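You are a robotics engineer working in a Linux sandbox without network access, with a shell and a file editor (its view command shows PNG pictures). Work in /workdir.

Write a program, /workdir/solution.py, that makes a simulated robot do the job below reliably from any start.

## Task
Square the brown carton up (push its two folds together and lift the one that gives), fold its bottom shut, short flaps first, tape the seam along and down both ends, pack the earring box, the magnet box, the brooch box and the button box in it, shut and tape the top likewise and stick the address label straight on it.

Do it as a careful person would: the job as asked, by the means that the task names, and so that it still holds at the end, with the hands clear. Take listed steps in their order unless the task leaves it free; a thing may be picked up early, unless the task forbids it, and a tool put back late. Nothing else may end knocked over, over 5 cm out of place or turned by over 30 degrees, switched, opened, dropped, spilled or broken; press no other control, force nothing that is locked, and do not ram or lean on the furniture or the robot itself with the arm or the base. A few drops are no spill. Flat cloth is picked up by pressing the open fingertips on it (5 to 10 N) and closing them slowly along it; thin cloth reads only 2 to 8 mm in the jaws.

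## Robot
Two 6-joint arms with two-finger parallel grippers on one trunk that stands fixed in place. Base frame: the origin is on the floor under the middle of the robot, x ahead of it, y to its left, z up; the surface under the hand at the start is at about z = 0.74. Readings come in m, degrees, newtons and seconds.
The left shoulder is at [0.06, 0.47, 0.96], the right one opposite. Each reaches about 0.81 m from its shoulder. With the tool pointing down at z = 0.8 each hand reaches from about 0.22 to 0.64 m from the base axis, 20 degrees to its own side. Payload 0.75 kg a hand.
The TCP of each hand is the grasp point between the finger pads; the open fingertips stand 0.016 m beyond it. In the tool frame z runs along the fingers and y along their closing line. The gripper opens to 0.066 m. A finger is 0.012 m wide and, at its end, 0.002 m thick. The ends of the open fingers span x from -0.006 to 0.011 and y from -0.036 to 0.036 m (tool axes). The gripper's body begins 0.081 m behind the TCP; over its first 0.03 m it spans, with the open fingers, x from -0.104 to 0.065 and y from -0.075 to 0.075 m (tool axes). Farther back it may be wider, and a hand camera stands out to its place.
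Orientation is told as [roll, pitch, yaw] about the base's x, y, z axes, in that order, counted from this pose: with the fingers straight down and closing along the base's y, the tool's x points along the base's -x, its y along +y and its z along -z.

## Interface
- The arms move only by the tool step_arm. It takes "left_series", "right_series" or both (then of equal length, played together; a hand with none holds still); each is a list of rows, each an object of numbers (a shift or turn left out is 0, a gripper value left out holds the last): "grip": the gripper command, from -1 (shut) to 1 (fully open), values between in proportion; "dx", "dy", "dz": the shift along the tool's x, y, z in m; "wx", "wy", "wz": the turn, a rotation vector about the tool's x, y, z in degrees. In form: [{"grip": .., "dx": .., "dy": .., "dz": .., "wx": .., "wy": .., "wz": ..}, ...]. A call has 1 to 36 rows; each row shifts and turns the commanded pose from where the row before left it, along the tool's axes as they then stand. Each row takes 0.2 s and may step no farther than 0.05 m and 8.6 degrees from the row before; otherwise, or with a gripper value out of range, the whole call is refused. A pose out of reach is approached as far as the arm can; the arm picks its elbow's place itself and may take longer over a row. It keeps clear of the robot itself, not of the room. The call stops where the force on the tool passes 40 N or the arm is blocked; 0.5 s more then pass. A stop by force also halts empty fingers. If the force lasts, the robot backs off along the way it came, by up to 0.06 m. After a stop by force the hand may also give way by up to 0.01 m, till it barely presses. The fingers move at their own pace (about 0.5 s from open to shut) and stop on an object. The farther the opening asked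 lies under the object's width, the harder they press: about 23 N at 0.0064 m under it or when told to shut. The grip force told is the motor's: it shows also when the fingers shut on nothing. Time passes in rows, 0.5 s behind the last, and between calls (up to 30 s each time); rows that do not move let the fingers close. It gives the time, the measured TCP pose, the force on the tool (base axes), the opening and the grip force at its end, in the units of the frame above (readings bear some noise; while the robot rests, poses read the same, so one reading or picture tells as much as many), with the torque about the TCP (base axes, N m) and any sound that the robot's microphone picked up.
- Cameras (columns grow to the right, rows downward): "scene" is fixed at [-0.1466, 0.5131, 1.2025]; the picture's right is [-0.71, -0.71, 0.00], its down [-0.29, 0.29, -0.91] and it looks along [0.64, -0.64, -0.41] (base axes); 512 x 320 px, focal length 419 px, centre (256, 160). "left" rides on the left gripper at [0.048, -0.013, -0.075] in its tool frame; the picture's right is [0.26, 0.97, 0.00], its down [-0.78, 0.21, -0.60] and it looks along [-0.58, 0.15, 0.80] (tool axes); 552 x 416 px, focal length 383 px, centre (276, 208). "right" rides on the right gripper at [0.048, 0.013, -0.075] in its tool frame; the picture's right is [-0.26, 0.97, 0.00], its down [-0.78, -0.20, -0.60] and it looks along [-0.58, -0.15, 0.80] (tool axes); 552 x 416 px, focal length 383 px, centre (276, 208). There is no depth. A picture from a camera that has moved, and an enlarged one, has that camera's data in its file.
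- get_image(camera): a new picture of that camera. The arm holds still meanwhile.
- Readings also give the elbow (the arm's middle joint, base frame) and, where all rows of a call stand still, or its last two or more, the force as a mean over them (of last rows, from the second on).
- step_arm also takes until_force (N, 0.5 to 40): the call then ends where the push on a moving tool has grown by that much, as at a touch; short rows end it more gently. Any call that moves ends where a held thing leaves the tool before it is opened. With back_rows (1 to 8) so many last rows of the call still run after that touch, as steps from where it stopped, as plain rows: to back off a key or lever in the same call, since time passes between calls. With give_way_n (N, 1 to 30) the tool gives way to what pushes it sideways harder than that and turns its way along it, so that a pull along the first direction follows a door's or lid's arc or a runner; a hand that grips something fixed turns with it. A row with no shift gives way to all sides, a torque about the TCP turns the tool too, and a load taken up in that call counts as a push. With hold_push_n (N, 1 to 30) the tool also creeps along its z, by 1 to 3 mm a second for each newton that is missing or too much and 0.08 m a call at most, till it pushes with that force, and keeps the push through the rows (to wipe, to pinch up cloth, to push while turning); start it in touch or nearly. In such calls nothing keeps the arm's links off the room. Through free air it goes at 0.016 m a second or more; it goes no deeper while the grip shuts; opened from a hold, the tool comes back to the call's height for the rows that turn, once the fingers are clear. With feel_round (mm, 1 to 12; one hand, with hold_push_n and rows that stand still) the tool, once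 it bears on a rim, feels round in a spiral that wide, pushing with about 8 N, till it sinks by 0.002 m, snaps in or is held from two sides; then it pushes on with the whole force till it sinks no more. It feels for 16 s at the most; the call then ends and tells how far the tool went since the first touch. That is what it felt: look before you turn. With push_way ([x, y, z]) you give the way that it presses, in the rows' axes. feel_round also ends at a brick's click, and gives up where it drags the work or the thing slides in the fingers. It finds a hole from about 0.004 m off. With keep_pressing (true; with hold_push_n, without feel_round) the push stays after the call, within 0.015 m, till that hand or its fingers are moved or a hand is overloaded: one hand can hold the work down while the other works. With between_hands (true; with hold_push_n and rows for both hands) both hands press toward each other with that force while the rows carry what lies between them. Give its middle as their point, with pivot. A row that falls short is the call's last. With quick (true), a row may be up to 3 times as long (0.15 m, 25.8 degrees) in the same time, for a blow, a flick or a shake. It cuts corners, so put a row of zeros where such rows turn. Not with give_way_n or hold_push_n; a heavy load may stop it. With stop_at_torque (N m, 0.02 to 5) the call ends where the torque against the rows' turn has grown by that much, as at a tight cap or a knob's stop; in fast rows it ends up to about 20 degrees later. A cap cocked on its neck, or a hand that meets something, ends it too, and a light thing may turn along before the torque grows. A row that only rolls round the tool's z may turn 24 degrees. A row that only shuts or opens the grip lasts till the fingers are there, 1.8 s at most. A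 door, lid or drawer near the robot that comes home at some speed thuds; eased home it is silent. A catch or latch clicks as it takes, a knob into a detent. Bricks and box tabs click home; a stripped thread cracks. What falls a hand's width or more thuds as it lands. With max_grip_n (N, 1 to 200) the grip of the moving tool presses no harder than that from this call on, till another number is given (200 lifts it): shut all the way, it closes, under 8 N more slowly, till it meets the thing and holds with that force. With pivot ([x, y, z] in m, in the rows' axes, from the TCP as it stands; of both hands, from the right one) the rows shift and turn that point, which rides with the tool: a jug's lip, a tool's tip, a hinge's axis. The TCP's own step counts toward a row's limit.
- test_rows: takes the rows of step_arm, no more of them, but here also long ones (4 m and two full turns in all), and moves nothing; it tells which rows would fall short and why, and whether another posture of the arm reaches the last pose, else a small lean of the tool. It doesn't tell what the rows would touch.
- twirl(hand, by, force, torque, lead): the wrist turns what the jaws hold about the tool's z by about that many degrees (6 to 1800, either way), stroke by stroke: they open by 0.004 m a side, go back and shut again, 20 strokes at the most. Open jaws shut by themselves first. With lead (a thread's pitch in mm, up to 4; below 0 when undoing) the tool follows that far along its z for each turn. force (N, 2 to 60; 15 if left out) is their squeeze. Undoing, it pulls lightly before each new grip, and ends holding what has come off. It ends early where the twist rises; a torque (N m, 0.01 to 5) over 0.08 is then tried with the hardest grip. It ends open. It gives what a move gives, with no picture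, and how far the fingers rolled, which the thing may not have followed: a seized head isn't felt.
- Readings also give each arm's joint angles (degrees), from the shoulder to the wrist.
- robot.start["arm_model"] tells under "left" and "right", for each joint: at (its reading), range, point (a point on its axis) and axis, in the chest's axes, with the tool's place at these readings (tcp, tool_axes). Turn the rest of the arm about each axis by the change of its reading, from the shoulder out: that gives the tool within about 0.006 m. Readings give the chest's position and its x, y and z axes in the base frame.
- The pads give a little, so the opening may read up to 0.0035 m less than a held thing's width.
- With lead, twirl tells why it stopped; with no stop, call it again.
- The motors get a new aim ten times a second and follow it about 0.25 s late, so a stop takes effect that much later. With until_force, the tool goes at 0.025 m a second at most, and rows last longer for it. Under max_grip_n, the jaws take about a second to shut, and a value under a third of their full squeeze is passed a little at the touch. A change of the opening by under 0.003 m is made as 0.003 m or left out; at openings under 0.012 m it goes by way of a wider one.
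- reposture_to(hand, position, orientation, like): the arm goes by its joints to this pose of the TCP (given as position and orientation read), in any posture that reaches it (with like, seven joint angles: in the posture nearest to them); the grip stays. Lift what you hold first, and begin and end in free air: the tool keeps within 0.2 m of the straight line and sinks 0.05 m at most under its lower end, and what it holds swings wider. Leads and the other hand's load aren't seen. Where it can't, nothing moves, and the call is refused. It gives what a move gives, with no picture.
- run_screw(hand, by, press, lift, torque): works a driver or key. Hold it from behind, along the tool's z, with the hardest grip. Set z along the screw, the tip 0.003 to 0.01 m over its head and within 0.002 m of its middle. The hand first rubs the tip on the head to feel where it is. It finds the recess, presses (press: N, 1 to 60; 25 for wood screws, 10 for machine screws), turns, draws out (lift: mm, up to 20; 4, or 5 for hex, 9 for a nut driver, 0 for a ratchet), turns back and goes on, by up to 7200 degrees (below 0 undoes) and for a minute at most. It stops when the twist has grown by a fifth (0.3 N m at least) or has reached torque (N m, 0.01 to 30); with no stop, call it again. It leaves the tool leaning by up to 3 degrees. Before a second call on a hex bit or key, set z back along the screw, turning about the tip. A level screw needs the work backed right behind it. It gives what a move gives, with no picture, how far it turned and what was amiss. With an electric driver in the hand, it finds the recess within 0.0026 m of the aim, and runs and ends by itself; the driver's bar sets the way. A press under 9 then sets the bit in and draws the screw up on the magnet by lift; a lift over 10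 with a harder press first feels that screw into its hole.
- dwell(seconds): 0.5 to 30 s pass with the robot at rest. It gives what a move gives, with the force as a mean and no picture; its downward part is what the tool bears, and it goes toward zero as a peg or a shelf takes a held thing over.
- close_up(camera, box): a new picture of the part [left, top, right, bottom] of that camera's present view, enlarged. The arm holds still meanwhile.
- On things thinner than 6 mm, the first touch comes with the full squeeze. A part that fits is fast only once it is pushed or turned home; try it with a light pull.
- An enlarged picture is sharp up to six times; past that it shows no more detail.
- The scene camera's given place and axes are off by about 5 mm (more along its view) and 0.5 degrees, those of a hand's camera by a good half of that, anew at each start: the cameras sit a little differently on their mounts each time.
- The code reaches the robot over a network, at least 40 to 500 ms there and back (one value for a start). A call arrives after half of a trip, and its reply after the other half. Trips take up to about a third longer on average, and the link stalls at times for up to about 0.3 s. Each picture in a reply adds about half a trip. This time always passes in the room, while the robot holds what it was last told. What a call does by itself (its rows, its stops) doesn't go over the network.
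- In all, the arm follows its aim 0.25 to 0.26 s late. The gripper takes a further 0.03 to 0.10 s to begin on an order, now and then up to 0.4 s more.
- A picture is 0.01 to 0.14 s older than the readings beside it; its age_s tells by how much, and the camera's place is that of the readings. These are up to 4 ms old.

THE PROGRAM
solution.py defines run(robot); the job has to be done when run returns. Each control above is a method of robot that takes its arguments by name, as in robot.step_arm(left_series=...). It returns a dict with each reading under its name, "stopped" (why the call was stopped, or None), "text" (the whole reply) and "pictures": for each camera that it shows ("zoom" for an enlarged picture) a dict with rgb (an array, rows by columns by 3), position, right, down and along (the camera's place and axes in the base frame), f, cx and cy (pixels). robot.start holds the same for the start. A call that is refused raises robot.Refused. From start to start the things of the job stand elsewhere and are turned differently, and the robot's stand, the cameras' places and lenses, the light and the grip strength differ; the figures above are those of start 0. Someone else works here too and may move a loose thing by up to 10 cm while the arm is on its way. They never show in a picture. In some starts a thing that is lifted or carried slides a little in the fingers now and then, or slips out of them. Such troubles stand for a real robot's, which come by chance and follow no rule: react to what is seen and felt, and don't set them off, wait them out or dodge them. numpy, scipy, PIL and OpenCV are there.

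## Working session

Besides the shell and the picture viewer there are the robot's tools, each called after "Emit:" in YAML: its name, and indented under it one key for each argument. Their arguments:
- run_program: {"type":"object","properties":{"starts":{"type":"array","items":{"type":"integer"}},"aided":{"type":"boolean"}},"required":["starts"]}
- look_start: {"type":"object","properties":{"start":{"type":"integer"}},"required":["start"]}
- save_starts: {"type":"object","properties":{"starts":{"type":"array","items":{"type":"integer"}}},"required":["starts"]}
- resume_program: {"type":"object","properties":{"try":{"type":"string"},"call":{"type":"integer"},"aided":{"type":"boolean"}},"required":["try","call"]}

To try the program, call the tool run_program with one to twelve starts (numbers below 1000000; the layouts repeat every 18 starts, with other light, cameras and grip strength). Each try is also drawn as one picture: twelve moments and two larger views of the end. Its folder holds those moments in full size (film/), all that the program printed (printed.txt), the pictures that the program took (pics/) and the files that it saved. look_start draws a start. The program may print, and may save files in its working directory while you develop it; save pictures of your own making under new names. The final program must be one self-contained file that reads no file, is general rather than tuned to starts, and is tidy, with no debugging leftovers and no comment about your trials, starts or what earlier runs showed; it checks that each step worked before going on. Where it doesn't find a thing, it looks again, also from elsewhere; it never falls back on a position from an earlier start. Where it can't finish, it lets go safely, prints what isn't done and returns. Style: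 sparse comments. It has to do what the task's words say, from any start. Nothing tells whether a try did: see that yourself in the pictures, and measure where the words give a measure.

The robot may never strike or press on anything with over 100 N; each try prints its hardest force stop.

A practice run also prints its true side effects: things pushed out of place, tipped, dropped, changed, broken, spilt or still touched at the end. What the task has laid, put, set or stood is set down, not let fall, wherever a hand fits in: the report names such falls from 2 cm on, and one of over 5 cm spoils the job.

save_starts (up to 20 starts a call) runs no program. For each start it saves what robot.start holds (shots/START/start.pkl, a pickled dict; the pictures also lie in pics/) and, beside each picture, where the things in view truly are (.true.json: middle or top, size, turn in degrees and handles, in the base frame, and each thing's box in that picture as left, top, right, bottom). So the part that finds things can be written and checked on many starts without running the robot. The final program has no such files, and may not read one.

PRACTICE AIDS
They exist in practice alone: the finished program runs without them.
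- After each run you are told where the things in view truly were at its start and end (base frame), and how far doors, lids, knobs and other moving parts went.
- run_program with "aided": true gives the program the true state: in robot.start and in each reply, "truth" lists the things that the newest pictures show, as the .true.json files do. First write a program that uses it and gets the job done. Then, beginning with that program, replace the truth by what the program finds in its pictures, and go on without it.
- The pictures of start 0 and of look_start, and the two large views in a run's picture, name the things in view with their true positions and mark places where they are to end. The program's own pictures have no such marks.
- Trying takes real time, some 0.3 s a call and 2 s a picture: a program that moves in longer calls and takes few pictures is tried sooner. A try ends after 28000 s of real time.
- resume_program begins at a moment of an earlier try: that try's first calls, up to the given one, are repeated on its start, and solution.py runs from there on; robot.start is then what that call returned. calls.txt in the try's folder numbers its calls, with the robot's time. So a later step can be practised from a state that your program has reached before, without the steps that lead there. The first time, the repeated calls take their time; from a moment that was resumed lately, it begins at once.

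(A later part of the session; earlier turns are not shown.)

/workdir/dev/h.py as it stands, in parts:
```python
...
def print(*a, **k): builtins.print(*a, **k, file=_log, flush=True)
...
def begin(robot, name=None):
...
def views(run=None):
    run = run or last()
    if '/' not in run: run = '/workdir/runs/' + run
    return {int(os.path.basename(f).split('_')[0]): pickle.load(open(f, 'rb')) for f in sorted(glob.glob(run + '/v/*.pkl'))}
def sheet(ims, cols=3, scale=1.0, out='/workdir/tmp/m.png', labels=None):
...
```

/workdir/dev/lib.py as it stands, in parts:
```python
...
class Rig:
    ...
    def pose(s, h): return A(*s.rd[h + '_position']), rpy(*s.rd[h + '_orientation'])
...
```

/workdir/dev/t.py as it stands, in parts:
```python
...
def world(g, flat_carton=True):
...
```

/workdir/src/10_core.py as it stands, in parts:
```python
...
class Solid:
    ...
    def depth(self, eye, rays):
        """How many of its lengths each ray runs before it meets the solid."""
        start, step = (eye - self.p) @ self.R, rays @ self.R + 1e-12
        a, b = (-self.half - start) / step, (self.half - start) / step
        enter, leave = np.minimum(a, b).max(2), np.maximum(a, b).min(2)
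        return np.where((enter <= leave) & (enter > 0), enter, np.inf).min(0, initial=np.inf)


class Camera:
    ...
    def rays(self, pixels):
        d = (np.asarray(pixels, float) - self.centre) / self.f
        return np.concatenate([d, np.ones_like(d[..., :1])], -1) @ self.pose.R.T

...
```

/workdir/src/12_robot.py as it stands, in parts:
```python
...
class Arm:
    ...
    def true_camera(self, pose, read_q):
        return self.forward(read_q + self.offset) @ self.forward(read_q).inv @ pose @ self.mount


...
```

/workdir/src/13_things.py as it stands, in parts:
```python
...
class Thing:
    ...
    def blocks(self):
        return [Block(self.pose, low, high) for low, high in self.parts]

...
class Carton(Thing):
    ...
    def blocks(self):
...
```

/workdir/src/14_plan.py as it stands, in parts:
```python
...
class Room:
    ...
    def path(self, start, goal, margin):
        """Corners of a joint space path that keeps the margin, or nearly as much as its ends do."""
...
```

```bash
cd /workdir; cat src/45_tape.py src/48_label.py src/49_work.py dev/t.py dev/go dev/h.py
```

```text
    # ------------------------------------------------------------ tape

    def press(self, hand, pose, force, at):
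        """Pushes at a point with that force, wherever the surface proves to be; gives its distance beyond the point."""
        arm, way, beyond = self.arms[hand], unit(force), 0.0
        for attempt in range(3):
            self.move(**{hand: arm.bearing(pose + beyond * way, force, at)}, step=0.008, rest=1)
            found = (arm.now @ pose.inv @ at - at) @ way
            if abs(found - beyond) < 0.002:
                break
            beyond = np.clip(found, -0.012, 0.018)
        return beyond

    def lift_off(self, *hands, height=0.04):
        self.move(**{hand: self.arms[hand].now + height * Z for hand in hands}, step=0.015, rest=1)

    def take_gun(self):
        arm = self.right

        def way(askew):
            pose = self.things['gun'].pose @ Pose((-0.05, -0.017, -0.005), spin(2, askew) @ spin(1, -42) @ spin(2, 180) @ DOWN)
            return {'right': [pose + 0.07 * Z, pose]}

        for attempt in range(4):
            above, on = way(*self.reach('gun', way, [(abs(a) / 40, a) for a in range(-12, 13, 3)], 'pick the tape gun up', 0.055, ['table']))['right']
            self.move(right=on, step=0.01, rest=1)
            if abs(self.grip('right', 0, rest=4, max_grip_n=200) - 0.022) < 0.005:
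                self.hold('right', 'gun', GUN_GRIP.inv)
                arm.weight, arm.centre_of_mass = 4.5, GUN_GRIP.inv @ vec(0.03, 0, 0)
                self.move(right=on + 0.1 * Z, step=0.008, rest=2)
                if self.holds('right', 'gun'):
                    return
            self.let_go('right', 0.055)
            self.lift_off('right', height=0.07)
            self.observe('gun')
        raise Trouble('the tape gun cannot be picked up')

    def return_gun(self):
        def way(dx, dy, askew):
            place = flat(*self.gun_home.p[:2] + (dx, dy), heading(self.gun_home.R[:, 0]) + askew, self.gun_home.p[2])
            hanging = place @ self.right.load[1].pose.inv
            if self.room_for(Thing(place, GUN), name='gun') > 0.005:
                return {'right': [hanging + 0.08 * Z, hanging + 0.02 * Z, hanging.about(hanging.p, place.R[:, 1] * 9)]}

        options = [(abs(a) / 60 + np.hypot(dx, dy) * 15, dx, dy, a)
                   for dx, dy, a in product((0, -0.02, 0.02), (0, -0.02, 0.02), range(-15, 16, 5))]
        poses = way(*self.enter(way, options, 'put the tape gun back', touch=['table']))['right']
        self.settle('right')
        self.move(right=poses[1:], step=0.006, rest=2)
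        self.let_go('right', 0.055)
        self.things['gun'].pose = flat(*self.things['gun'].pose.p[:2], self.things['gun'].yaw, self.gun_home.p[2])
        self.lift_off('right', height=0.08)
        self.observe('gun')

    def roller_at(self, u, z, pitch, v=0.0):
        """The right tool, when the gun stands pitched over the seam with its roller at that place of the lid's frame."""
        gun = with_point(spin(1, pitch) @ spin(0, 90), ROLLER, vec(u, v - 0.006, z))
        return self.carton.lid @ gun @ self.right.load[1].pose.inv

    def roll(self, stops, force):
        """Rolls through the stops (u, z, pitch) and tells whether tape came off the roll."""
        lid, poses = self.carton.lid, [self.roller_at(*stop) for stop in stops]
        points, force = [lid @ vec(u, 0, z) for u, z, _ in stops], lid.R @ force
        beyond = self.press('right', poses[0], force, points[0]) * unit(force)
        self.move(right=[self.right.bearing(pose + beyond, force, at) for pose, at in zip(poses[1:], points[1:])], step=0.008, twist=4)
        return 'rip' in self.reading['text']

    def steady(self, grips, beside, force):
        """The left fingers bear down on the carton."""
        def way(u, v, azimuth, lean, twist):
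            R = spin(2, azimuth) @ spin(1, -lean) @ DOWN @ spin(2, twist)
            pose = self.carton.lid @ with_point(R, TIP + X * 0.006 * spin(2, twist)[0, 0], vec(u, v, 0))
            return {'left': [pose + Z * (0.035 if v else 0.08), pose]}

        choices = self.enter(way, grips, 'hold the carton', 0.0 if grips[0][2] else 0.066, ['carton'],
                             {'carton': self.carton.folded(0, 90)}, beside)
        self.settle('left')
        self.press('left', way(*choices)['left'][1], -force * Z, self.carton.lid @ vec(*choices[:2], 0))
        self.things['carton'] = self.carton.folded(0, 90)

    def tape_stops(self):
        end, r = Carton.END + ROLLER_RADIUS, ROLLER_RADIUS
        return ([(end + 0.02, -0.062, 85)], [(end, z, 85) for z in (-0.062, -0.04, -0.02, -0.003)],
                [(end, 0.024, 85), (end - 0.017, 0.022, 83)], [(u, r, 81) for u in (0.102, 0.08, 0.055, 0.03)],
                [(u, r, np.interp(u, (-0.1, 0.03), (42, 81))) for u in (0.03, 0, -0.03, -0.06, -0.09)],
                [(-0.09, r, 45), (r - end, r, 40)], [(-end - 0.006, 0.012, 38), (-end - 0.004, -0.008, 38)],
                [(-end, z, 38) for z in (-0.012, -0.03, -0.045, -0.06, -0.076)],
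                [(-end - 0.012 - 0.005 * k, max(-0.076 + 0.004 * k, -0.07), min(40 + 5 * k, 70), -0.012 * k) for k in range(11)])

    def tape(self):
        start, up, over, first, second, last, round_, down, away = self.tape_stops()
        poses = lambda *parts: [self.roller_at(*stop) for part in parts for stop in part]
        track = lambda *parts: self.right.track([self.right.goal] + poses(*parts), self.right.q)[::2]
        way = lambda: {'right': poses(start, up, over, first, second, last, round_, down, away)}
        self.reach('carton', way, [(0,)], 'tape the seam', None, ['table'], lambda: {'carton': self.carton.folded(0, 90)})
        self.steady([(abs(u + 0.06) * 10 + abs(lean - 42) / 50, u, 0, 0, lean, 0) for u in (-0.06, -0.07) for lean in (42, 35, 50)],
                    track(up, over, first), 18)
        self.roll(up, -6 * X)
        self.move(right=poses(over), step=0.008)
        self.roll(first, -8 * Z)
        self.lift_off('left')
        self.withdraw('left')
        self.roll(second, -8 * Z)
        self.steady([(abs(u - 0.02) * 5 + (v - 0.04) * 5 + abs(twist) / 500, u, v, azimuth, lean, twist) for u, v, azimuth, lean, twist
                     in product((0.02, 0.05), (0.04, 0.055), (-45, -60, -75), (50, 60), (0, 180, -90, 90))], track(last, round_, down, away), 13)
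        self.roll(last, -6 * Z)
        self.move(right=poses(round_), step=0.005)
        self.roll(down, 5 * X)
        for pose in poses(away):
            self.move(right=pose, step=0.008, twist=4)
            if 'snap' in self.reading['text']:
                break
        self.lift_off('left')
        self.lift_off('right')
        self.observe('carton')

    # ------------------------------------------------------------ label

    def take_label(self):
        def way(tilt, twist):
            feeder = self.things['feeder'].pose
            on = feeder @ with_point(spin(2, 90) @ spin(1, tilt - 90) @ DOWN @ spin(2, twist), TIP, vec(0, -0.066, 0.075))
            return {'left': [on - 0.04 * feeder.R[:, 1] + 0.004 * Z, on]}

        options = [(abs(tilt - 22) / 50, tilt, twist) for tilt in (22, 28, 35) for twist in (90, -90)]
        before, on = way(*self.reach('feeder', way, options, 'take the label', 0.022))['left']
        self.move(left=on, step=0.008, rest=1)
        self.grip('left', 0, rest=4, max_grip_n=200)

    # ------------------------------------------------------------ the whole

    def clear_boxes(self):
        for attempt in range(8):
            waiting = [name for name in BOXES if self.things[name].pose.p[1] < 0.195 or not self.can_take(name, 'left', True)]
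            if not waiting:
                return
            self.park(max(waiting, key=lambda name: self.things[name].pose.p[1] + bool(self.can_take(name, 'left'))))

    def seal(self):
        self.bring(self.carton.roll, [(abs(dx) * 15 + abs(dy) * 15, max(0.4, self.edge + 0.12) + dx, dy - 0.135, -42)
                                      for dx, dy in product((0, -0.015), (0, -0.015))])
        self.take_gun()
        self.tape()
        self.return_gun()

    def fill(self):
        self.long_flaps(-85)
        self.bring(-180, self.bench(0.03))
        heights = {1: 0.0, -1: 0.0}
        for name, side in zip(BOXES, (1, -1, 1, -1)):
            self.pack(name, side, heights[side])
            heights[side] += BOXES[name][2]

    def steps(self):
        return [('clear', self.clear_boxes), ('square', self.square), ('stand', lambda: self.bring(0, self.bench())),
                ('shut', self.shut), ('seal', self.seal), ('turn', lambda: self.bring(-180, self.bench())),
                ('fill', self.fill), ('shut2', self.shut), ('seal2', self.seal), ('label', self.take_label)]
"""truth helpers"""
from h import *
WALLS = ['brown carton', 'right wall', 'back wall', 'left wall']; SIDES = ['front', 'right', 'back', 'left']
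def true_carton(T, guess, n=None):
    T = {k: t for k, t in T.items() if n is None or t['n'] >= n}
    c = guess.at(guess.pose); pts = []
    for k in range(4):
        if WALLS[k] in T:
            pts.append((3 * k, T[WALLS[k]]['centre']))
            if k: c.angles[0] = 180 - T[WALLS[k]]['now'] if k == 2 else T[WALLS[k]]['now']
        for e, end in enumerate(('bottom', 'top')):
            t = T.get(f'{SIDES[k]} {end} flap')
            if t: pts.append((3 * k + 1 + e, t['centre'])); c.angles[1 + k + 4 * e] = t['now']
    if len(pts) < 3: return None
    L = c.at(Pose(0 * Z)).blocks(); A = np.array([L[i].pose.p for i, _ in pts]); B = np.array([p for _, p in pts])
    def res(x): return np.r_[((Pose(x[:3], turn(x[3:]) @ guess.pose.R) @ A) - B).ravel(), x[3:] * 1e-6]
    r = least_squares(res, np.r_[guess.pose.p, 0, 0, 0], x_scale=[0.01] * 3 + [3] * 3); x = r.x
    c.pose = Pose(x[:3], turn(x[3:]) @ guess.pose.R); c.miss = np.abs(r.fun).max()
    return c
def true_thing(g, name, n=None):
    T = g.truth
    if name == 'carton': return true_carton(T, g.things.get('carton') or Carton(Pose((0.4, -0.1, 0.8), spin(2, -90) @ spin(0, 90))), n)
    t = T.get({'gun': 'red tape gun', 'feeder': 'address label', 'leaflet': 'carton leaflet'}.get(name, name))
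    if not t or (n is not None and t['n'] < n): return None
    P = tpose(t)
    if name in BOXES: return box(name, P @ Pose(-Z * BOXES[name][2] / 2, spin(2, 90 * (name[:2] == 'br'))))
    if name == 'gun': return Thing(P, GUN)
    if name == 'feeder': return Thing(flat(*(P @ vec(0, 0.026, 0))[:2], t['yaw']), FEEDER)
    if name == 'leaflet': return leaflet(flat(*(P @ vec(0, -0.097, 0))[:2], t['yaw'] + 90))
def world(g, flat_carton=True):
    g.things = fixtures(g)
    for name in [*BOXES, 'gun', 'feeder', 'leaflet'] + ['carton'] * flat_carton:
        t = true_thing(g, name)
        if t: g.things[name] = t
        elif name == 'leaflet': g.things[name] = leaflet(flat(0.618 + 0.05 * (g.truth['address label']['centre'][0] > 0.61), -0.2, 0))
        else: print('no truth for', name)
    foot = g.things['leaflet'].pose
    if not hasattr(g, 'gun_home'): g.gun_home = g.things['gun'].pose
    g.edge = 0.255 + 0.05 * (g.truth['address label']['centre'][0] > 0.61)
    g.depth = float(np.clip((foot @ vec(0, -0.13 - foot.p[1], 0))[0] - 0.19, 0.385, 0.44))
def describe(c):
    if isinstance(c, Carton): return f'{np.round(c.middle.p, 3)} yaw {c.yaw:.1f} roll {heading(c.pose.R[2, [2, 1]]):.0f} ang {np.round(c.angles).astype(int)}'
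    return f'{np.round(c.pose.p, 3)} yaw {c.yaw:.1f}'
def observe(g, name, others=()):
    if DRY: return 0.0
    old = g.things[name]; n = g.n + 1
    zoom_at(g, old.middle.p if name == 'carton' else old.pose.p, 0.17); g.look('left'); g.look('right')
    new = true_thing(g, name, n)
    if new is None: print('   unseen', name); return 0.0
    if name in BOXES:
        per = 90 if name[0] == 'e' else 180; new.pose = flat(*new.pose.p[:2], old.yaw + wrap(new.yaw - old.yaw, per), new.pose.p[2])
    d = np.abs(np.vstack([b.points(1) for b in new.blocks()[::3]]) - np.vstack([b.points(1) for b in old.blocks()[::3]])).max()
    print(f'   #{g.n} {name} {describe(new)} moved {d * 1000:.0f}' + (f" tilt {g.truth[name]['tilt']}" if name in BOXES else ''))
    g.things[name] = new
    return d
if not hasattr(Seer, 'observe') or os.environ.get('TRUTH') or DRY: Seer.observe = observe
if DRY:
    _grip = Rig.grip
    def grip(g, hand, gap, **k):
        _grip(g, hand, gap, **k); a = g.arms[hand]
        if gap == 0:
            for name, t in g.things.items():
                if name in BOXES and norm(t.pose.p - a.now.p) < 0.04: gap = BOXES[name][1]
                if name == 'gun' and norm(t.pose.p - a.now.p) < 0.08: gap = 0.0218
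        a.gap = gap; return gap
    Rig.grip = grip
    def press(g, hand, pose, force, at): g.move(**{hand: pose}); return 0.0
    Job.press = press

def steps(g, first, last=None, tag=None):
    S = g.steps(); names = [n for n, _ in S]
    for name, f in S[names.index(first):names.index(last or names[-1]) + 1]:
        print('==', name, g.n); f()
        if tag is not None: mark(g, f'{name}_{tag}')
def spy(g, *names):
    for name in names:
        def wrap_(f, name=name):
            def w(s, *a, **k):
                r = f(s, *a, **k)
                if not DRY:
                    n = s.n + 1; zoom_at(s, s.carton.lid.p, 0.15); c = true_thing(s, 'carton', n)
                    print(f'   {name} -> {r} #{s.n}', c and describe(c), 'F', np.round(s.left.force), np.round(s.right.force), 'gap', s.right.gap)
                return r
            return w
        setattr(Job, name, wrap_(getattr(Job, name)))
def gun_state(g, tag=''):
    if DRY: return
    n = g.n + 1; g.look('right'); t = g.truth['red tape gun']; T = g.right.now; M = T @ GUN_GRIP.inv
    c, h = M.inv @ vec(*t['centre']), M.inv @ vec(*t['handles'][0]); d = c - h
    print(f"   gun {tag} #{g.n} {'OLD' if t['n'] < n else ''} centre in model {np.round(c * 1000)} droop {np.degrees(np.arctan2(-d[2], d[0])):.1f} inplane {np.degrees(np.arctan2(d[1], d[0])) - 10.2:.1f} gap {g.right.gap} t {g.reading['clock']}")
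def landmarks(g, run):
    V = list(views(run).values())[:23]
    for v in V: v.pose = g.scene.pose if v.name == 'scene' else g.arms[v.name].true_camera(v.told, v.read_q)
    F = [features(v) for v in V]; P, S = link_features(V, F, 0.005); D = []; W = []
    for i, p, u, w in S:
        f = F[int(i)]; k = np.abs(f[0] - (u, w)).sum(1).argmin()
        if norm(V[int(i)].project(P[int(p)]) - (u, w)) < 1.5: D.append(f[1][k]); W.append(P[int(p)])
    return np.array(W), np.array(D)
def locate(v, L):
    px, d = features(v); W, D = L
    cost = 2 - 2 * d @ D.T; cost[np.linalg.norm(px[:, None] - v.project(W)[None], axis=2) > 60] = 9
    k = cost.argmin(1); ok = cost.min(1) < 0.25; A, B = W[k[ok]], px[ok]; p0 = v.pose
    K = np.array([[v.f, 0, v.centre[0]], [0, v.f, v.centre[1]], [0, 0, 1]])
    if ok.sum() < 8: return None
    good, r, t, inl = cv2.solvePnPRansac(A, B, K, None, reprojectionError=1.5, iterationsCount=3000)
    if not good: return None
    inl = inl[:, 0]; r, t = cv2.solvePnPRefineLM(A[inl], B[inl], K, None, r, t)
    return Pose(t[:, 0], cv2.Rodrigues(r)[0]).inv, len(inl)
#!/bin/bash
# go CK 'python statements'  -> writes solution.py
cat > /workdir/solution.py <<EOF
import sys; sys.path.insert(0, '/workdir/dev')
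from t import *
def run(robot):
    g = begin(robot, '$1')
    try:
$(echo "$2" | sed 's/^/        /')
    except Trouble as e:
        print('TROUBLE', e); mark(g, 'trouble')
EOF
import re, sys, os, pickle, json, time, builtins, subprocess
sys.dont_write_bytecode = True
import glob, types
m = types.ModuleType('m'); sys.modules['m'] = m
_src = ''.join(open(f).read() for f in sorted(glob.glob('/workdir/src/*.py')))
import linecache; linecache.cache['m.py'] = (len(_src), None, _src.splitlines(True), 'm.py')
exec(compile(_src, 'm.py', 'exec'), m.__dict__)
from m import *
np.set_printoptions(precision=4, suppress=True, linewidth=200)
INRUN = '/runs/' in os.getcwd()
_log = open('log.txt', 'w') if INRUN else None
def print(*a, **k): builtins.print(*a, **k, file=_log, flush=True)
m.print = print
_call = Rig.call
def call(s, name, **k):
    r = _call(s, name, **k); s.n = getattr(s, 'n', 0) + 1; note(s, r)
    if INRUN and name == 'step_arm' and not r.get('stopped'):
        with open('lag.txt', 'a') as f:
            for h, a in s.arms.items():
                if h + '_series' in k: f.write(' '.join(map(str, np.round(np.r_[s.n, a.side, a.inverse(a.command, a.read_q), a.read_q, a.force, r[h + '_torque'], a.drift, a.weight], 3))) + '\n')
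    if r.get('stopped'): print('   STOP', s.n, r['stopped'][:150])
    extra = [l for l in r['text'].split('\n') if not l.startswith(('clock', 'left_', 'right_', 'left joints', 'right joints', 'chest', 'stops so far', 'taken', 'stopped')) and 'times; it has' not in l]
    if extra: print('   TEXT', s.n, extra)
    return r
Rig.call = call
_look = Rig.look
def look(s, name, box=None):
    v = _look(s, name, box); v.truth = {k: t for k, t in s.truth.items() if t['n'] == s.n}; v.n = s.n
    if INRUN:
        os.makedirs('v', exist_ok=True); pickle.dump(v, open(f'v/{s.n:03d}_{name}.pkl', 'wb'))
    return v
Rig.look = look
def note(s, r):
    if not hasattr(s, 'truth'): s.truth = {}
    for t in r.get('truth') or []: s.truth[t['name'].replace('brown carton ', '')] = dict(t, n=getattr(s, 'n', 0))
def show(s, *hs):
    for h in hs or HANDS:
        a = s.arms[h]; T = a.now
        print(f"#{s.n} {h[0]} {np.round(T.p, 3)} err {np.round((T.p - a.goal.p) * 1000, 1)} {np.round(rotvec(T.R @ a.goal.R.T), 1)} F {np.round(a.force)} gap {a.gap} q {np.round(a.read_q).astype(int)}")
def state(s, tag=''):
    T = s.truth; c = T.get('brown carton')
    out = f"   {tag}#{s.n} carton {c['centre']} yaw {c['yaw']} tilt {c['tilt']}{'' if c['n'] == s.n else ' OLD'} " if c else f'   {tag}'
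    for n, t in sorted(T.items(), key=lambda kv: kv[0].split()[1:] + kv[0].split()[:1]):
        if 'now' in t and t['n'] == s.n: out += ''.join(w[0] for w in n.split()[:2]) + f"={t['now']:.0f} "
    print(out)
def zoom_at(s, p, half):
    c = s.scene; u, v = c.project(p); r = c.f * half / ((p - c.pose.p) @ c.pose.R[:, 2])
    return s.look('scene', [max(0, u - 1.6 * r), max(0, v - r), min(512, u + 1.6 * r), min(320, v + r)])
class Stub: pass
Top = getattr(m, 'Job', None) or getattr(m, 'Seer', None) or Mover
def mark(s, name, **extra):
    rb = s.robot; s.robot = Stub(); s.robot.start = getattr(s, 'start0', None)
    s.extra = dict(getattr(s, 'extra', {}), **extra)
    pickle.dump(s, open(f'/workdir/ck/{name}.pkl', 'wb')); pickle.dump(s, open(f'ck_{name}.pkl', 'wb')); s.robot = rb
    print('MARK', name, 'call', s.n, os.path.basename(os.getcwd()))
def begin(robot, name=None):
    if name:
        s = pickle.load(open(name if '/' in name else f'/workdir/ck/{name}.pkl', 'rb')); s.robot = robot; s.__class__ = Top
        if robot is None: s.robot = Stub()
        s.robot.start = s.start0
        for a in s.arms.values(): a.__dict__ = dict(Arm(a.name, s.start0['arm_model'][a.name]).__dict__, **a.__dict__)
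        s.things = {**getattr(s, 'things', {}), **fixtures(s)}
        for t in s.things.values(): t.outlines = {}
    else:
        s = Top(robot); s.n = 0; s.start0 = robot.start; s.extra = {}; note(s, robot.start)
    return s
def fresh():
    st = pickle.load(open('/workdir/shots/0/start.pkl', 'rb')); rb = Stub(); rb.start = st
    s = Top(rb); s.start0 = st; s.n = 0; s.extra = {}; s.truth = {}
    return s
def last(k=1): return subprocess.getoutput(f'/workdir/dev/L {k}')
def views(run=None):
    run = run or last()
    if '/' not in run: run = '/workdir/runs/' + run
    return {int(os.path.basename(f).split('_')[0]): pickle.load(open(f, 'rb')) for f in sorted(glob.glob(run + '/v/*.pkl'))}
def sheet(ims, cols=3, scale=1.0, out='/workdir/tmp/m.png', labels=None):
    from PIL import Image, ImageDraw
    L = []
    for i, a in enumerate(ims):
        lab = labels[i] if labels else ''
        if hasattr(a, 'rgb'): lab = lab or f'{getattr(a, "n", "")} {getattr(a, "name", "")}'; a = a.rgb
        im = Image.fromarray(a).convert('RGB'); im = im.resize((int(im.width * scale), int(im.height * scale)), Image.LANCZOS)
        ImageDraw.Draw(im).text((3, 3), lab, fill=(255, 255, 0)); L.append(im)
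    w = max(i.width for i in L); rows = [L[i:i + cols] for i in range(0, len(L), cols)]; hs = [max(i.height for i in r) for r in rows]
    W = Image.new('RGB', (w * min(cols, len(L)), sum(hs)))
    for j, r in enumerate(rows):
        for i, im in enumerate(r): W.paste(im, (i * w, sum(hs[:j])))
    W.save(out)
def up(v, k):
    w = Stub(); w.rgb = cv2.resize(cv2.convertScaleAbs(v.rgb, alpha=1.25), None, fx=k, fy=k, interpolation=cv2.INTER_CUBIC); w.v = v; w.k = k; w.n = getattr(v, 'n', ''); w.name = getattr(v, 'name', '')
    return w
def line(w, P, col=(255, 0, 0), closed=False):
    P = np.asarray(P)
    if (((P - w.v.pose.p) @ w.v.pose.R[:, 2]) < 0.005).any(): return
    uv = (w.v.project(P) + 0.5) * w.k - 0.5
    cv2.polylines(w.rgb, [np.round(np.clip(uv, -9000, 9000) * 16).astype(np.int32)], closed, col, 1, cv2.LINE_AA, 4)
def cuboid(w, T, lo, hi, col=(255, 0, 0)):
    for z in (lo[2], hi[2]): line(w, T @ np.array([[lo[0], lo[1], z], [hi[0], lo[1], z], [hi[0], hi[1], z], [lo[0], hi[1], z]]), col, True)
    for x in (lo[0], hi[0]):
        for y in (lo[1], hi[1]): line(w, T @ np.array([[x, y, lo[2]], [x, y, hi[2]]]), col)
def tpose(t): return Pose(t['centre'], turn(Z * t['yaw']))
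def cam_mount(g, hand):
    a0 = Pose(g.start0[hand + '_position'], rpy(*g.start0[hand + '_orientation']))
    return a0.inv @ Camera(g.start0['pictures'][hand]).pose @ g.arms[hand].mount
def shot(g, hand, p, half):
    a = g.arms[hand]; v = Camera(g.start0['pictures'][hand]); v.pose = a.now @ cam_mount(g, hand)
    c = v.project(p); r = v.f * half / norm(p - v.pose.p)
    return g.look(hand, [max(0, c[0] - 1.33 * r), max(0, c[1] - r), min(552, c[0] + 1.33 * r), min(416, c[1] + r)])
def gaze(g, hand, R, at, dist):
    """tool pose with axes R whose camera sees `at` between the fingertips"""
    M = cam_mount(g, hand); d = unit(vec(-0.012, 0, 0.016) - M.p)
    return Pose(at - R @ (M.p + d * dist), R)
def rect(v, T, z, x0, x1, y0, y1, res=0.0005, grid=0.02):
    xs = np.arange(x0, x1, res); ys = np.arange(y1, y0, -res)
    P = np.stack([*np.meshgrid(xs, ys), np.full((len(ys), len(xs)), z)], -1)
    uv = v.project(T @ P).astype(np.float32)
    im = cv2.remap(cv2.convertScaleAbs(v.rgb, alpha=1.25), uv[..., 0], uv[..., 1], cv2.INTER_LINEAR)
    if grid:
        for x in np.arange(np.ceil(x0 / grid), x1 / grid) * grid:
            c = int(round((x - x0) / res)); im[::3, min(c, im.shape[1] - 1)] = (0, 255, 255); cv2.putText(im, f'{x*1000:.0f}', (c + 1, 9), 0, 0.3, (255, 255, 0))
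        for y in np.arange(np.ceil(y0 / grid), y1 / grid) * grid:
            c = int(round((y1 - y) / res)); im[min(c, im.shape[0] - 1), ::3] = (0, 255, 255); cv2.putText(im, f'{y*1000:.0f}', (0, c - 1), 0, 0.3, (255, 255, 0))
    return im
DRY = bool(os.environ.get('DRY'))
if DRY:
    _play = Rig.play
    def play(s, tracks, **k):
        for h, t in tracks.items():
            a = s.arms[h]; Q = np.array([a.q] + t); mg = [a.margin(q) for q in Q]; i = int(np.argmin(mg))
            jump = np.abs(np.diff(Q, axis=0)).max()
            flag = mg[i] < 3 or jump > 14 or np.abs(Q[:, 4]).min() < 8
            if flag or os.environ['DRY'] == '2': builtins.print(f"#{s.n + 1} {h[0]} n={len(t)} end {np.round(Q[-1]).astype(int)} margin {mg[i]:.0f} at {np.round(Q[i]).astype(int)} jump {jump:.0f} q5min {np.abs(Q[:, 4]).min():.0f} {'<<<' if flag else ''}")
        return _play(s, tracks, **k)
    Rig.play = play
    def call(s, name, **k):
        s.n += 1
        for a in s.arms.values(): a.read_q = a.q - a.offset; a.read = a.forward(a.read_q)
        return dict(s.reading, stopped=None, text='', pictures={n: s.start0['pictures'][k.get('camera', 'scene')] for n in ('left', 'right', 'scene', 'zoom')})
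    Rig.call = call
    _rep = Rig.reposture
    def mark(s, name, **k): pass
    def show(*a): pass
    def state(*a): pass
def why(g, hand, poses, gap=None, touch=(), instead=None, beside=()):
    a = g.arms[hand]; out = []
    for q in a.postures(poses[0]):
        qs = a.track(poses, q); c, r = a.body(qs, each(gap, hand)); worst = []
        for name, t in {**g.things, **(instead or {})}.items():
            if not t: continue
            d = Solid(t.blocks()).distance(c.reshape(-1, 3)).reshape(len(c), -1) - r
            if name in touch: d = d[:, :27]
            worst.append((round(d.min() * 1000), name, int(d.min(0).argmin()), f'{d.min(1).argmin()}/{len(qs)}'))
        o = g.arms[HANDS[1 - HANDS.index(hand)]]
        for k, oq in enumerate(beside): d = between((c, r), o.body(oq)) - 0.01; worst.append((round(d.min() * 1000), 'arm', int(d.min(0).argmin()), k))
        k = int(np.argmin([a.margin(x) for x in qs]))
        out.append(f'm {a.margin(qs):.0f} {np.round(qs[k]).astype(int)} q5 {np.abs(qs[:, 4]).min():.0f} {min(worst)}')
    return ' | '.join(out)
def short(o): return re.sub(r'<bound method Job.(\w+) of [^>]*>>', r'\1', short_(o))
def short_(o): return re.sub(r'np.(?:float|int)64\(([^)]*)\)', r'\1', re.sub(r'(\.\d{3})\d+', r'\1', str(o)))
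_enter = Mover.enter
def enter_(s, way, options, what, gap=None, touch=(), instead=None, beside=(), **k):
    t0 = time.process_time(); keep = Mover.choose; got = []
    def choose(*a, **kk):
        r = keep(*a, **kk); Mover.choose = keep
        if r:
            sc = {h[0]: (round(s.arms[h].margin(qs)), round(1000 * Room(s, h, touch, instead, beside).clearance(qs, each(gap, h)).min())) for h, qs in r[1].items()}
            if what != 'look' or not DRY: print(f'#{s.n} {what}:', short(r[0]), sc, f'{time.process_time() - t0:.1f}s')
        else:
            shown = 0
            for o in sorted(options, key=lambda o: o[0]):
                w = way(*o[1:])
                if w and shown < 3:
                    shown += 1
                    for h, p in w.items(): print('  WHY', what, short(o), h, why(s, h, p, gap, touch, instead, beside))
        return r
    Mover.choose = choose
    return _enter(s, way, options, what, gap, touch, instead, beside, **k)
Mover.enter = enter_
```

```bash
cd /workdir; cat runs/064_start0/log.txt | cut -c1-220; ls runs | tail -30; ls runs/064_start0/v runs/059_start0/v; cat dev/sv dev/su
```

```text
#266 move the carton: [(0.4, -0.135, -42), (cage, 1, 32, 30, 180)] {'l': (10, 18), 'r': (42, 45)} 0.1s
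   #273 carton [ 0.421 -0.044  0.864] yaw -96.4 roll -0 ang [89 50 91 52 88  1  0  0  0] moved 5
   #281 carton [ 0.391 -0.136  0.864] yaw -44.4 roll 0 ang [89 49 91 52 88  1  0  0  0] moved 12
MARK station_0 call 281 064_start0
#281 pick the tape gun up: [0] {'r': (16, 6)} 0.0s
   #286 gun [ 0.51  -0.553  0.769] yaw 10.0 moved 0
   gun up #291  centre in model [-1. -5.  1.] droop -1.3 inplane -0.2 gap 0.0218 t 560.6
MARK gun_0 call 291 064_start0
#291 tape: [] {'r': (27, 19)} 0.0s
   gun there #294  centre in model [11. -2. 12.] droop -1.5 inplane 0.6 gap 0.0218 t 572.4
   gun later #296  centre in model [12. -3. 12.] droop -1.7 inplane -0.0 gap 0.0218 t 583.6
   gun back #298  centre in model [-1. -5. -1.] droop -1.4 inplane -0.3 gap 0.0218 t 591.5
#298 tape: [] {'r': (27, 19)} 0.0s
   gun there #300  centre in model [10. -4. 12.] droop -1.5 inplane 0.1 gap 0.0218 t 599.6
   gun later #302  centre in model [11. -3. 12.] droop -1.2 inplane -0.0 gap 0.0218 t 610.7
   gun back #304  centre in model [-1. -5. -1.] droop -1.2 inplane -0.4 gap 0.0218 t 618.6
#304 tape: [] {'r': (27, 19)} 0.0s
   gun there #306  centre in model [11. -3. 12.] droop -1.4 inplane -0.2 gap 0.0218 t 626.6
   gun later #308  centre in model [11. -2. 12.] droop -1.2 inplane 0.7 gap 0.0218 t 637.8
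   gun back #310  centre in model [-1. -6. -0.] droop -1.3 inplane -0.9 gap 0.0218 t 645.8
045_start6
045_start7
045_start8
046_start1
047_start1
048_start1
049_start1
050_start1
051_start1
052_start10
052_start11
052_start12
052_start13
052_start14
052_start15
052_start16
052_start17
052_start9
053_start0
054_start0
055_start0
056_start0
057_start0
058_start0
059_start0
060_start0
061_start0
062_start0
063_start0
064_start0
runs/059_start0/v:
206_scene.pkl
207_left.pkl
208_right.pkl
214_scene.pkl
215_left.pkl
216_right.pkl
227_scene.pkl
228_left.pkl
229_right.pkl
237_scene.pkl
238_left.pkl
239_right.pkl
242_scene.pkl
243_left.pkl
244_right.pkl
250_scene.pkl
251_left.pkl
252_right.pkl
255_scene.pkl
256_left.pkl
257_right.pkl
264_scene.pkl
265_left.pkl
266_right.pkl

runs/064_start0/v:
271_scene.pkl
272_left.pkl
273_right.pkl
279_scene.pkl
280_left.pkl
281_right.pkl
284_scene.pkl
285_left.pkl
286_right.pkl
291_right.pkl
294_right.pkl
296_right.pkl
298_right.pkl
300_right.pkl
302_right.pkl
304_right.pkl
306_right.pkl
308_right.pkl
310_right.pkl
#!/usr/bin/env python3
# sv [-r run] [-c cols] [-s scale] [n ...]   sheet of saved views (default last 6)
import sys; sys.path.insert(0,'/workdir/dev')
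from h import *
a=sys.argv[1:];o={'-r':None,'-c':3,'-s':0.9}
while a and a[0] in o: o[a[0]]=a[1];a=a[2:]
V=views(o['-r']);ks=sorted(V)
sel=ks[int(a[0]):] if a and a[0][0]=='-' else ([int(x) for x in a] or ks[-6:])
print(ks[-30:]);sheet([V[k] for k in sel],int(o['-c']),float(o['-s']))
#!/usr/bin/env python3
import sys; sys.path.insert(0,'/workdir/dev')
from x import *
a=sys.argv[1:];o={'-r':None,'-c':3,'-s':0.9}
while a and a[0] in o: o[a[0]]=a[1];a=a[2:]
V=views(o['-r']);ks=sorted(V)
sel=ks[int(a[0]):] if a and a[0][0]=='-' else ([int(x) for x in a] or ks[-6:])
print(ks[-30:]);sheet([cv2.convertScaleAbs(upright(V[k]),alpha=1.2) for k in sel],int(o['-c']),float(o['-s']),labels=[str(k) for k in sel])
```

View /workdir/start0/pics/000_scene.png

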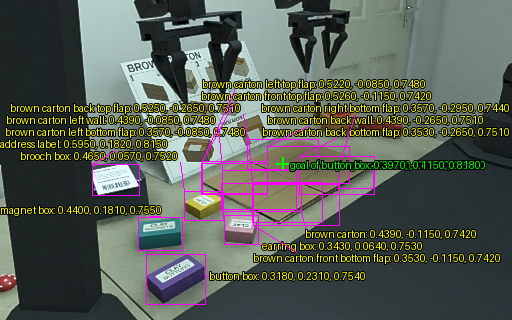

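```bash
cd /workdir; dev/sv -r 059_start0 -c 3 -s 0.9 206 207 208 237 238 239 264 265 266
```

```text
[206, 207, 208, 214, 215, 216, 227, 228, 229, 237, 238, 239, 242, 243, 244, 250, 251, 252, 255, 256, 257, 264, 265, 266]
```

View /workdir/tmp/m.png

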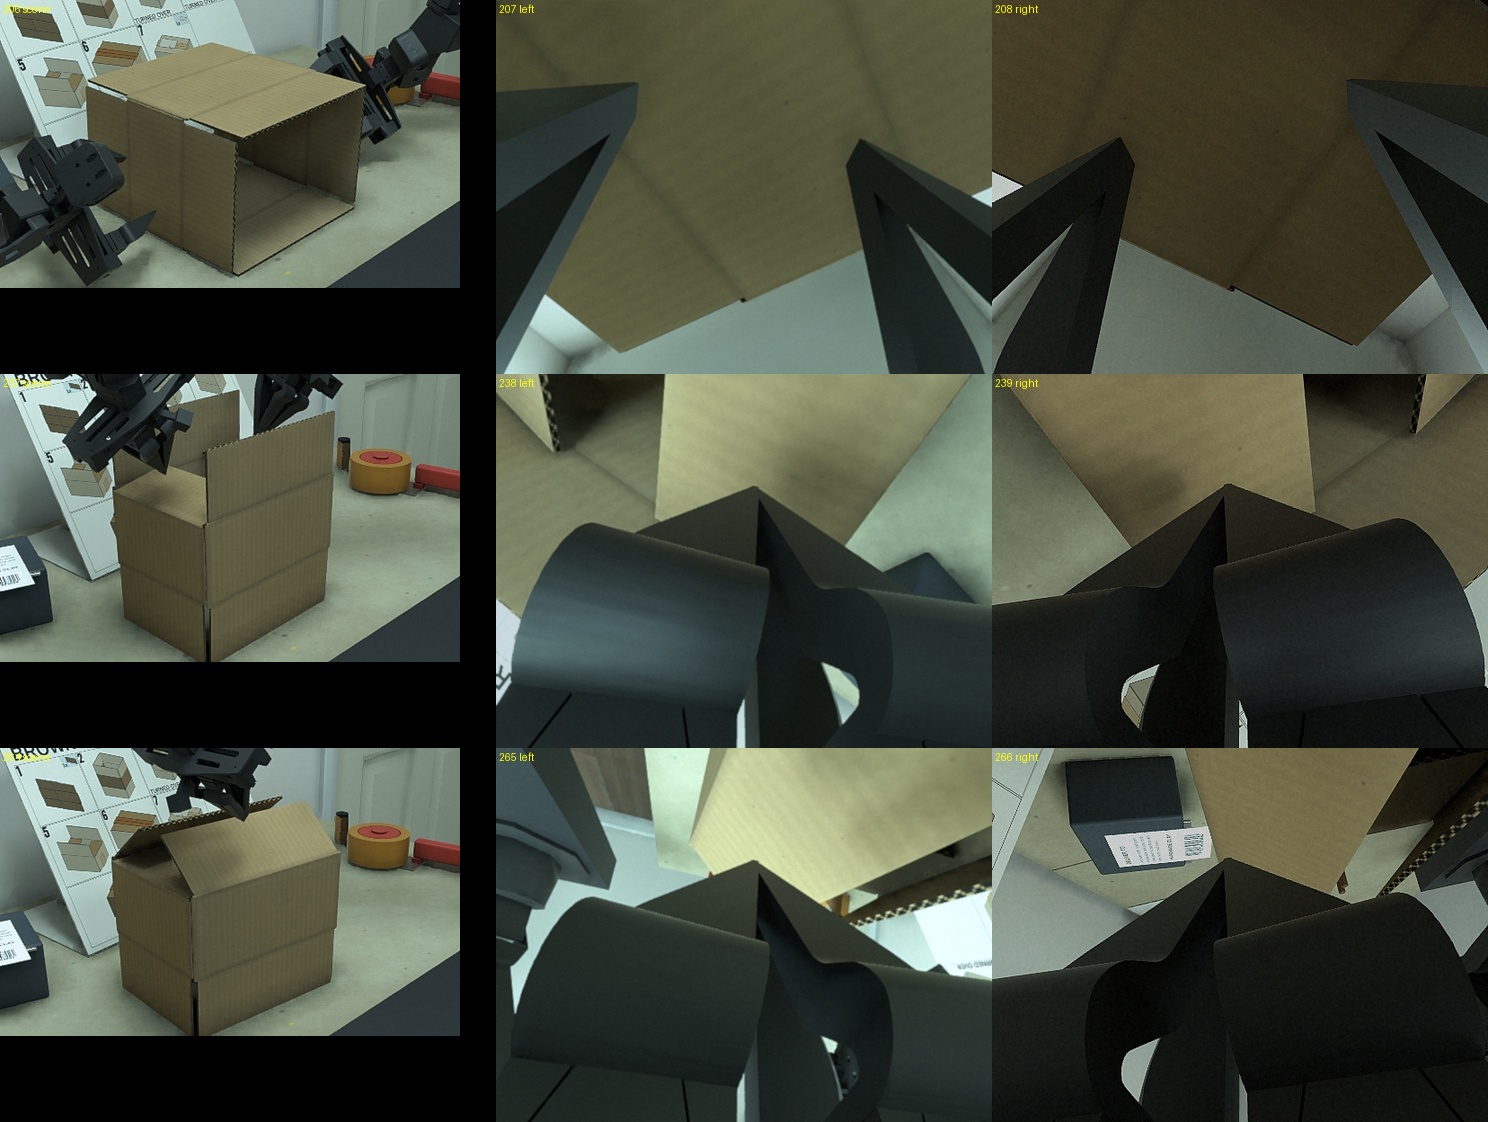

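```bash
cd /workdir; ls shots | head -50; ls runs/045_start3/v | head -30; cat > tmp/a.py <<'EOF'
import sys; sys.path.insert(0,'/workdir/dev')
from t import *
ims=[]
for n in range(18):
    V=views(f"{'045' if n<9 else '052'}_start{n}")
    ims.append([v for v in V.values() if v.name=='scene'][0])
sheet(ims[:12],3,1.0,labels=[str(n) for n in range(12)])
EOF
python3 tmp/a.py
```

```text
0
1
10
11
12
13
14
15
16
17
2
3
4
5
6
7
8
9
004_left.pkl
005_right.pkl
007_left.pkl
008_right.pkl
010_left.pkl
011_right.pkl
013_left.pkl
014_right.pkl
016_left.pkl
017_right.pkl
019_left.pkl
020_right.pkl
022_left.pkl
023_right.pkl
025_left.pkl
026_right.pkl
028_left.pkl
029_right.pkl
031_left.pkl
032_right.pkl
034_left.pkl
035_right.pkl
036_scene.pkl
```

View /workdir/tmp/m.png

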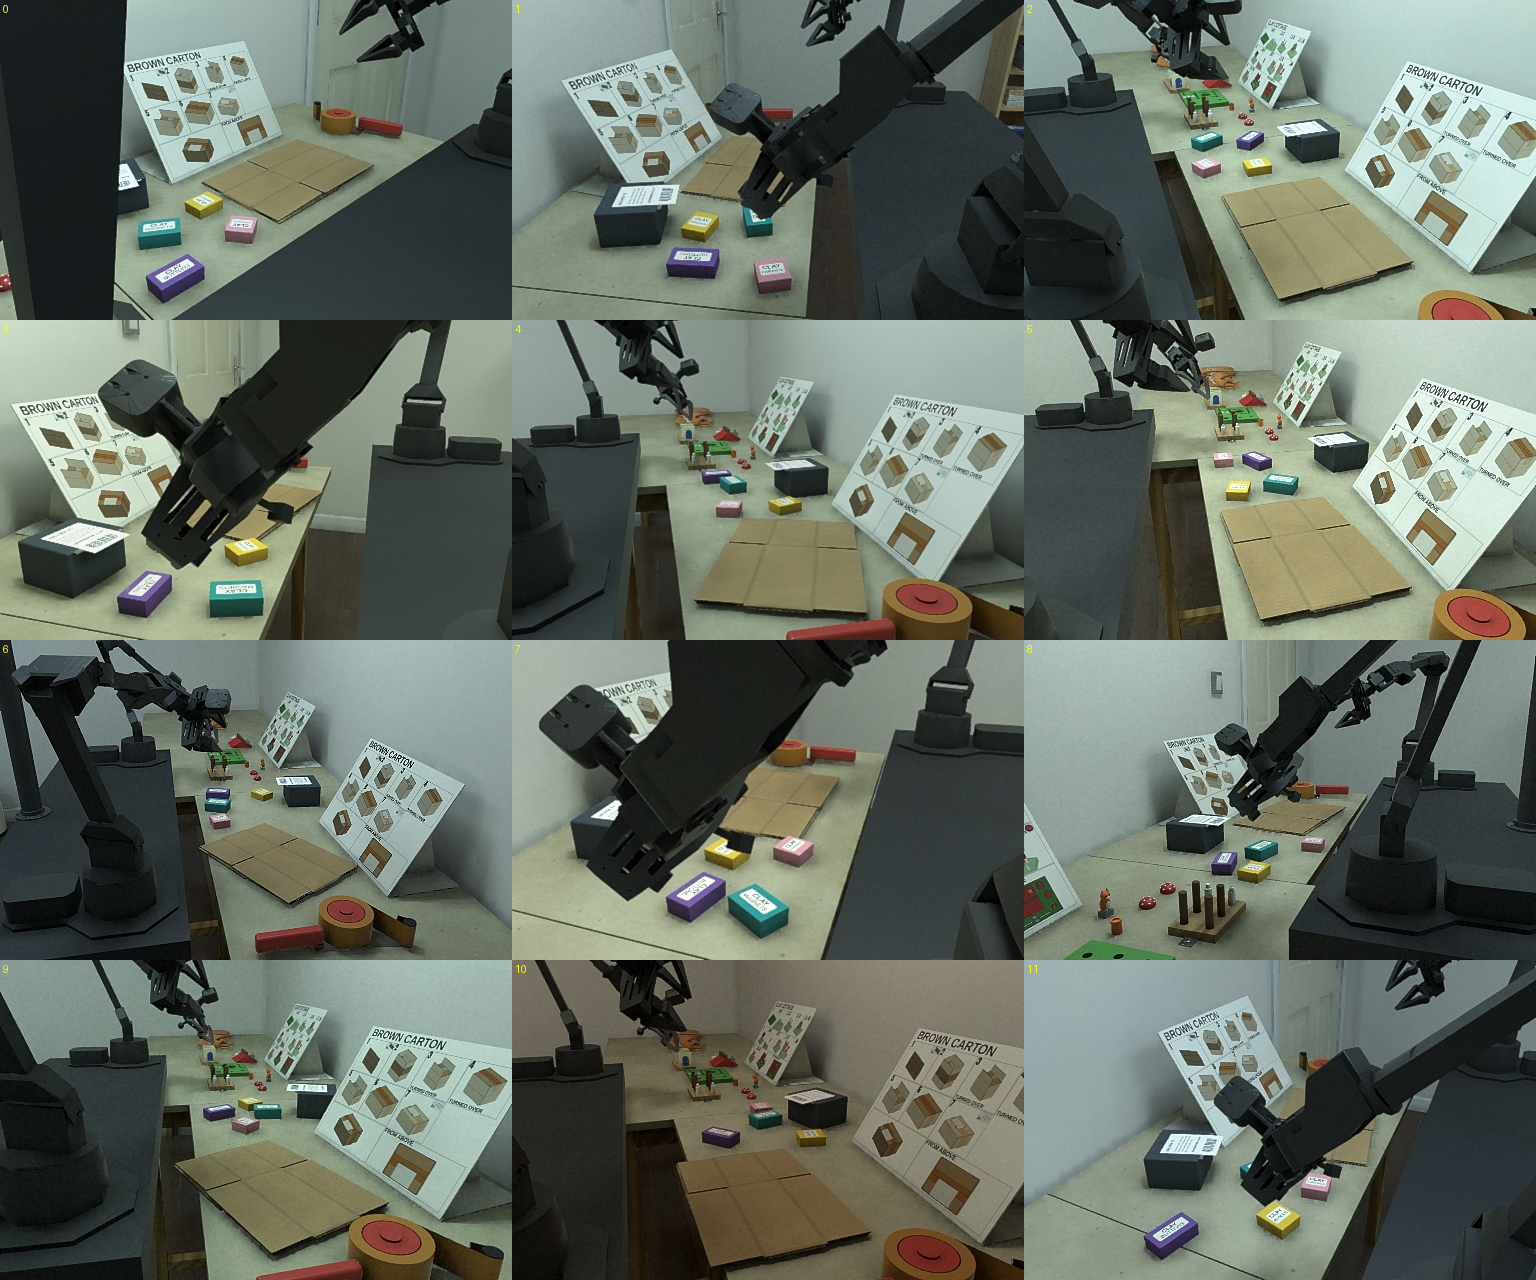

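```bash
cd /workdir; cat > dev/p.py <<'EOF'
"""perception test helpers"""
from t import *
def load(n):
    g = begin(None, f'cal_{n}'); world(g)
    V = list(views(f"{'045' if n < 9 else '052'}_start{n}").values())[:23]
    for v in V: v.pose = g.scene.pose if v.name == 'scene' else g.arms[v.name].true_camera(v.told, v.read_q)
    return g, V
EOF
cat > tmp/a.py <<'EOF'
import sys; sys.path.insert(0,'/workdir/dev')
from p import *
D={}
for n in range(18):
    g,V=load(n)
    names=['table','carton',*BOXES,'gun','feeder','leaflet','robot','beyond']
    for v in V:
        px=np.stack(np.meshgrid(np.arange(2,v.size[0],4),np.arange(2,v.size[1],4)),-1).astype(int); sh=px.shape[:2]; px=px.reshape(-1,2)
        r=v.rays(px); d=np.array([Solid(g.things[k].blocks()).depth(v.pose.p,r) for k in names])
        lab=np.where(np.isfinite(d.min(0)),d.argmin(0),-1); P=v.pose.p+r*np.minimum(d.min(0),9)[:,None]
        lab[~v.clear[px[:,1],px[:,0]]]=-2
        lab[(lab==0)&((P[:,0]<g.edge+0.01)|(P[:,0]>0.55)|(np.abs(P[:,1])>0.33))]=-1
        L=lab.reshape(sh); same=(ndimage.minimum_filter(L,3)==ndimage.maximum_filter(L,3)).ravel()
        c=cv2.blur(v.rgb.astype(np.float32),(3,3))[px[:,1],px[:,0]]
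        for k,name in enumerate(names[:9]):
            D.setdefault((n,v.name,name),[]).append(c[same&(lab==k)])
pickle.dump(D,open('tmp/col.pkl','wb'))
for n in (0,3,10):
  for cam in ('left','right','scene'):
    print(n,cam,[np.median(c,0).astype(int).tolist() for c in D[n,cam,'table'] if len(c)>200])
EOF
python3 tmp/a.py
```

```text
0 left [[107, 128, 110], [120, 142, 120], [123, 146, 125], [122, 145, 122], [109, 131, 111], [124, 147, 125], [118, 139, 118], [127, 151, 129], [123, 146, 124], [114, 135, 113], [127, 150, 128]]
0 right [[114, 122, 101], [117, 126, 106], [107, 115, 95], [117, 126, 105], [121, 130, 109], [115, 124, 103], [117, 125, 102]]
0 scene []
3 left [[186, 197, 159], [170, 180, 145], [163, 173, 139], [152, 161, 130], [158, 167, 135], [180, 191, 154], [164, 174, 140], [166, 176, 142], [166, 176, 141], [162, 171, 135], [160, 169, 136]]
3 right [[159, 176, 146], [69, 79, 73], [174, 191, 158], [188, 207, 170], [186, 205, 171], [177, 195, 163], [188, 208, 174]]
3 scene [[165, 175, 140]]
10 left [[164, 180, 152], [148, 163, 137], [140, 154, 130], [146, 160, 135], [142, 156, 132], [146, 161, 136], [163, 180, 152], [159, 174, 148], [133, 145, 123], [136, 149, 126], [133, 146, 122]]
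10 right [[181, 199, 170], [179, 197, 168], [176, 194, 165], [178, 196, 168], [193, 212, 181], [195, 214, 184]]
10 scene []
```

```bash
cd /workdir; cat > tmp/b.py <<'EOF'
import sys; sys.path.insert(0,'/workdir/dev')
from p import *
D=pickle.load(open('tmp/col.pkl','rb'))
def ch(c): 
    l=np.log(c+4.0); return np.stack([l[...,0]-l[...,1],l[...,2]-l[...,1],l[...,1]],-1)
names=['table','carton',*BOXES,'gun','feeder','leaflet']
cols=[(120,160,120),(160,110,60),(255,120,180),(0,200,200),(255,255,0),(160,60,255),(255,0,0),(70,70,120),(255,255,255)]
im=np.zeros((900,1100,3),np.uint8); S={}
for n in range(18):
  for cam in ('left','right','scene'):
    t=np.vstack(D[n,cam,'table'])
    if len(t)<30: continue
    t=np.median(ch(t),0); S.setdefault('wb',[]).append(t)
    for name,col in zip(names,cols):
        c=np.vstack(D[n,cam,name])
        if len(c)<5: continue
        c=ch(c)-t; S.setdefault(name,[]).append(np.median(c,0))
        c=c[np.random.permutation(len(c))[:250]]
        u=(c[:,0]*300+500).astype(int); w=(400-c[:,1]*300).astype(int); ok=(u>=0)&(u<1100)&(w>=0)&(w<900); im[w[ok],u[ok]]=col
for k in np.arange(-1.5,2,0.5): im[::4,int(k*300+500)]=90; im[int(np.clip(400-k*300,0,899)),::4]=90
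for k,v in S.items(): print(k,np.round(np.median(v,0),2),np.round(np.min(v,0),2),np.round(np.max(v,0),2))
sheet([im],1)
EOF
python3 tmp/b.py
```

```text
wb [-0.08 -0.16  5.12] [-0.17 -0.24  4.76] [ 0.06 -0.07  5.46]
table [0. 0. 0.] [ 0.  0. -0.] [0. 0. 0.]
carton [ 0.13 -0.16 -0.22] [ 0.13 -0.18 -0.3 ] [ 0.14 -0.15 -0.13]
earring box [ 0.28  0.16 -0.  ] [ 0.04  0.13 -0.48] [0.33 0.2  0.42]
magnet box [-0.77  0.12 -0.12] [-1.02  0.05 -0.94] [-0.    0.18  0.45]
brooch box [ 0.12 -0.72  0.14] [ 0.05 -0.91 -0.59] [0.17 0.04 0.33]
button box [ 0.22  0.6  -0.61] [-0.01  0.11 -1.41] [0.31 0.69 0.31]
gun [ 0.36 -0.32 -0.8 ] [ 0.26 -0.57 -1.18] [ 0.42 -0.03 -0.45]
feeder [-0.09  0.15 -0.9 ] [-0.11  0.13 -1.51] [-0.02  0.17 -0.04]
leaflet [-0.02  0.11  0.14] [-0.03  0.09 -0.05] [0.02 0.12 0.26]
```

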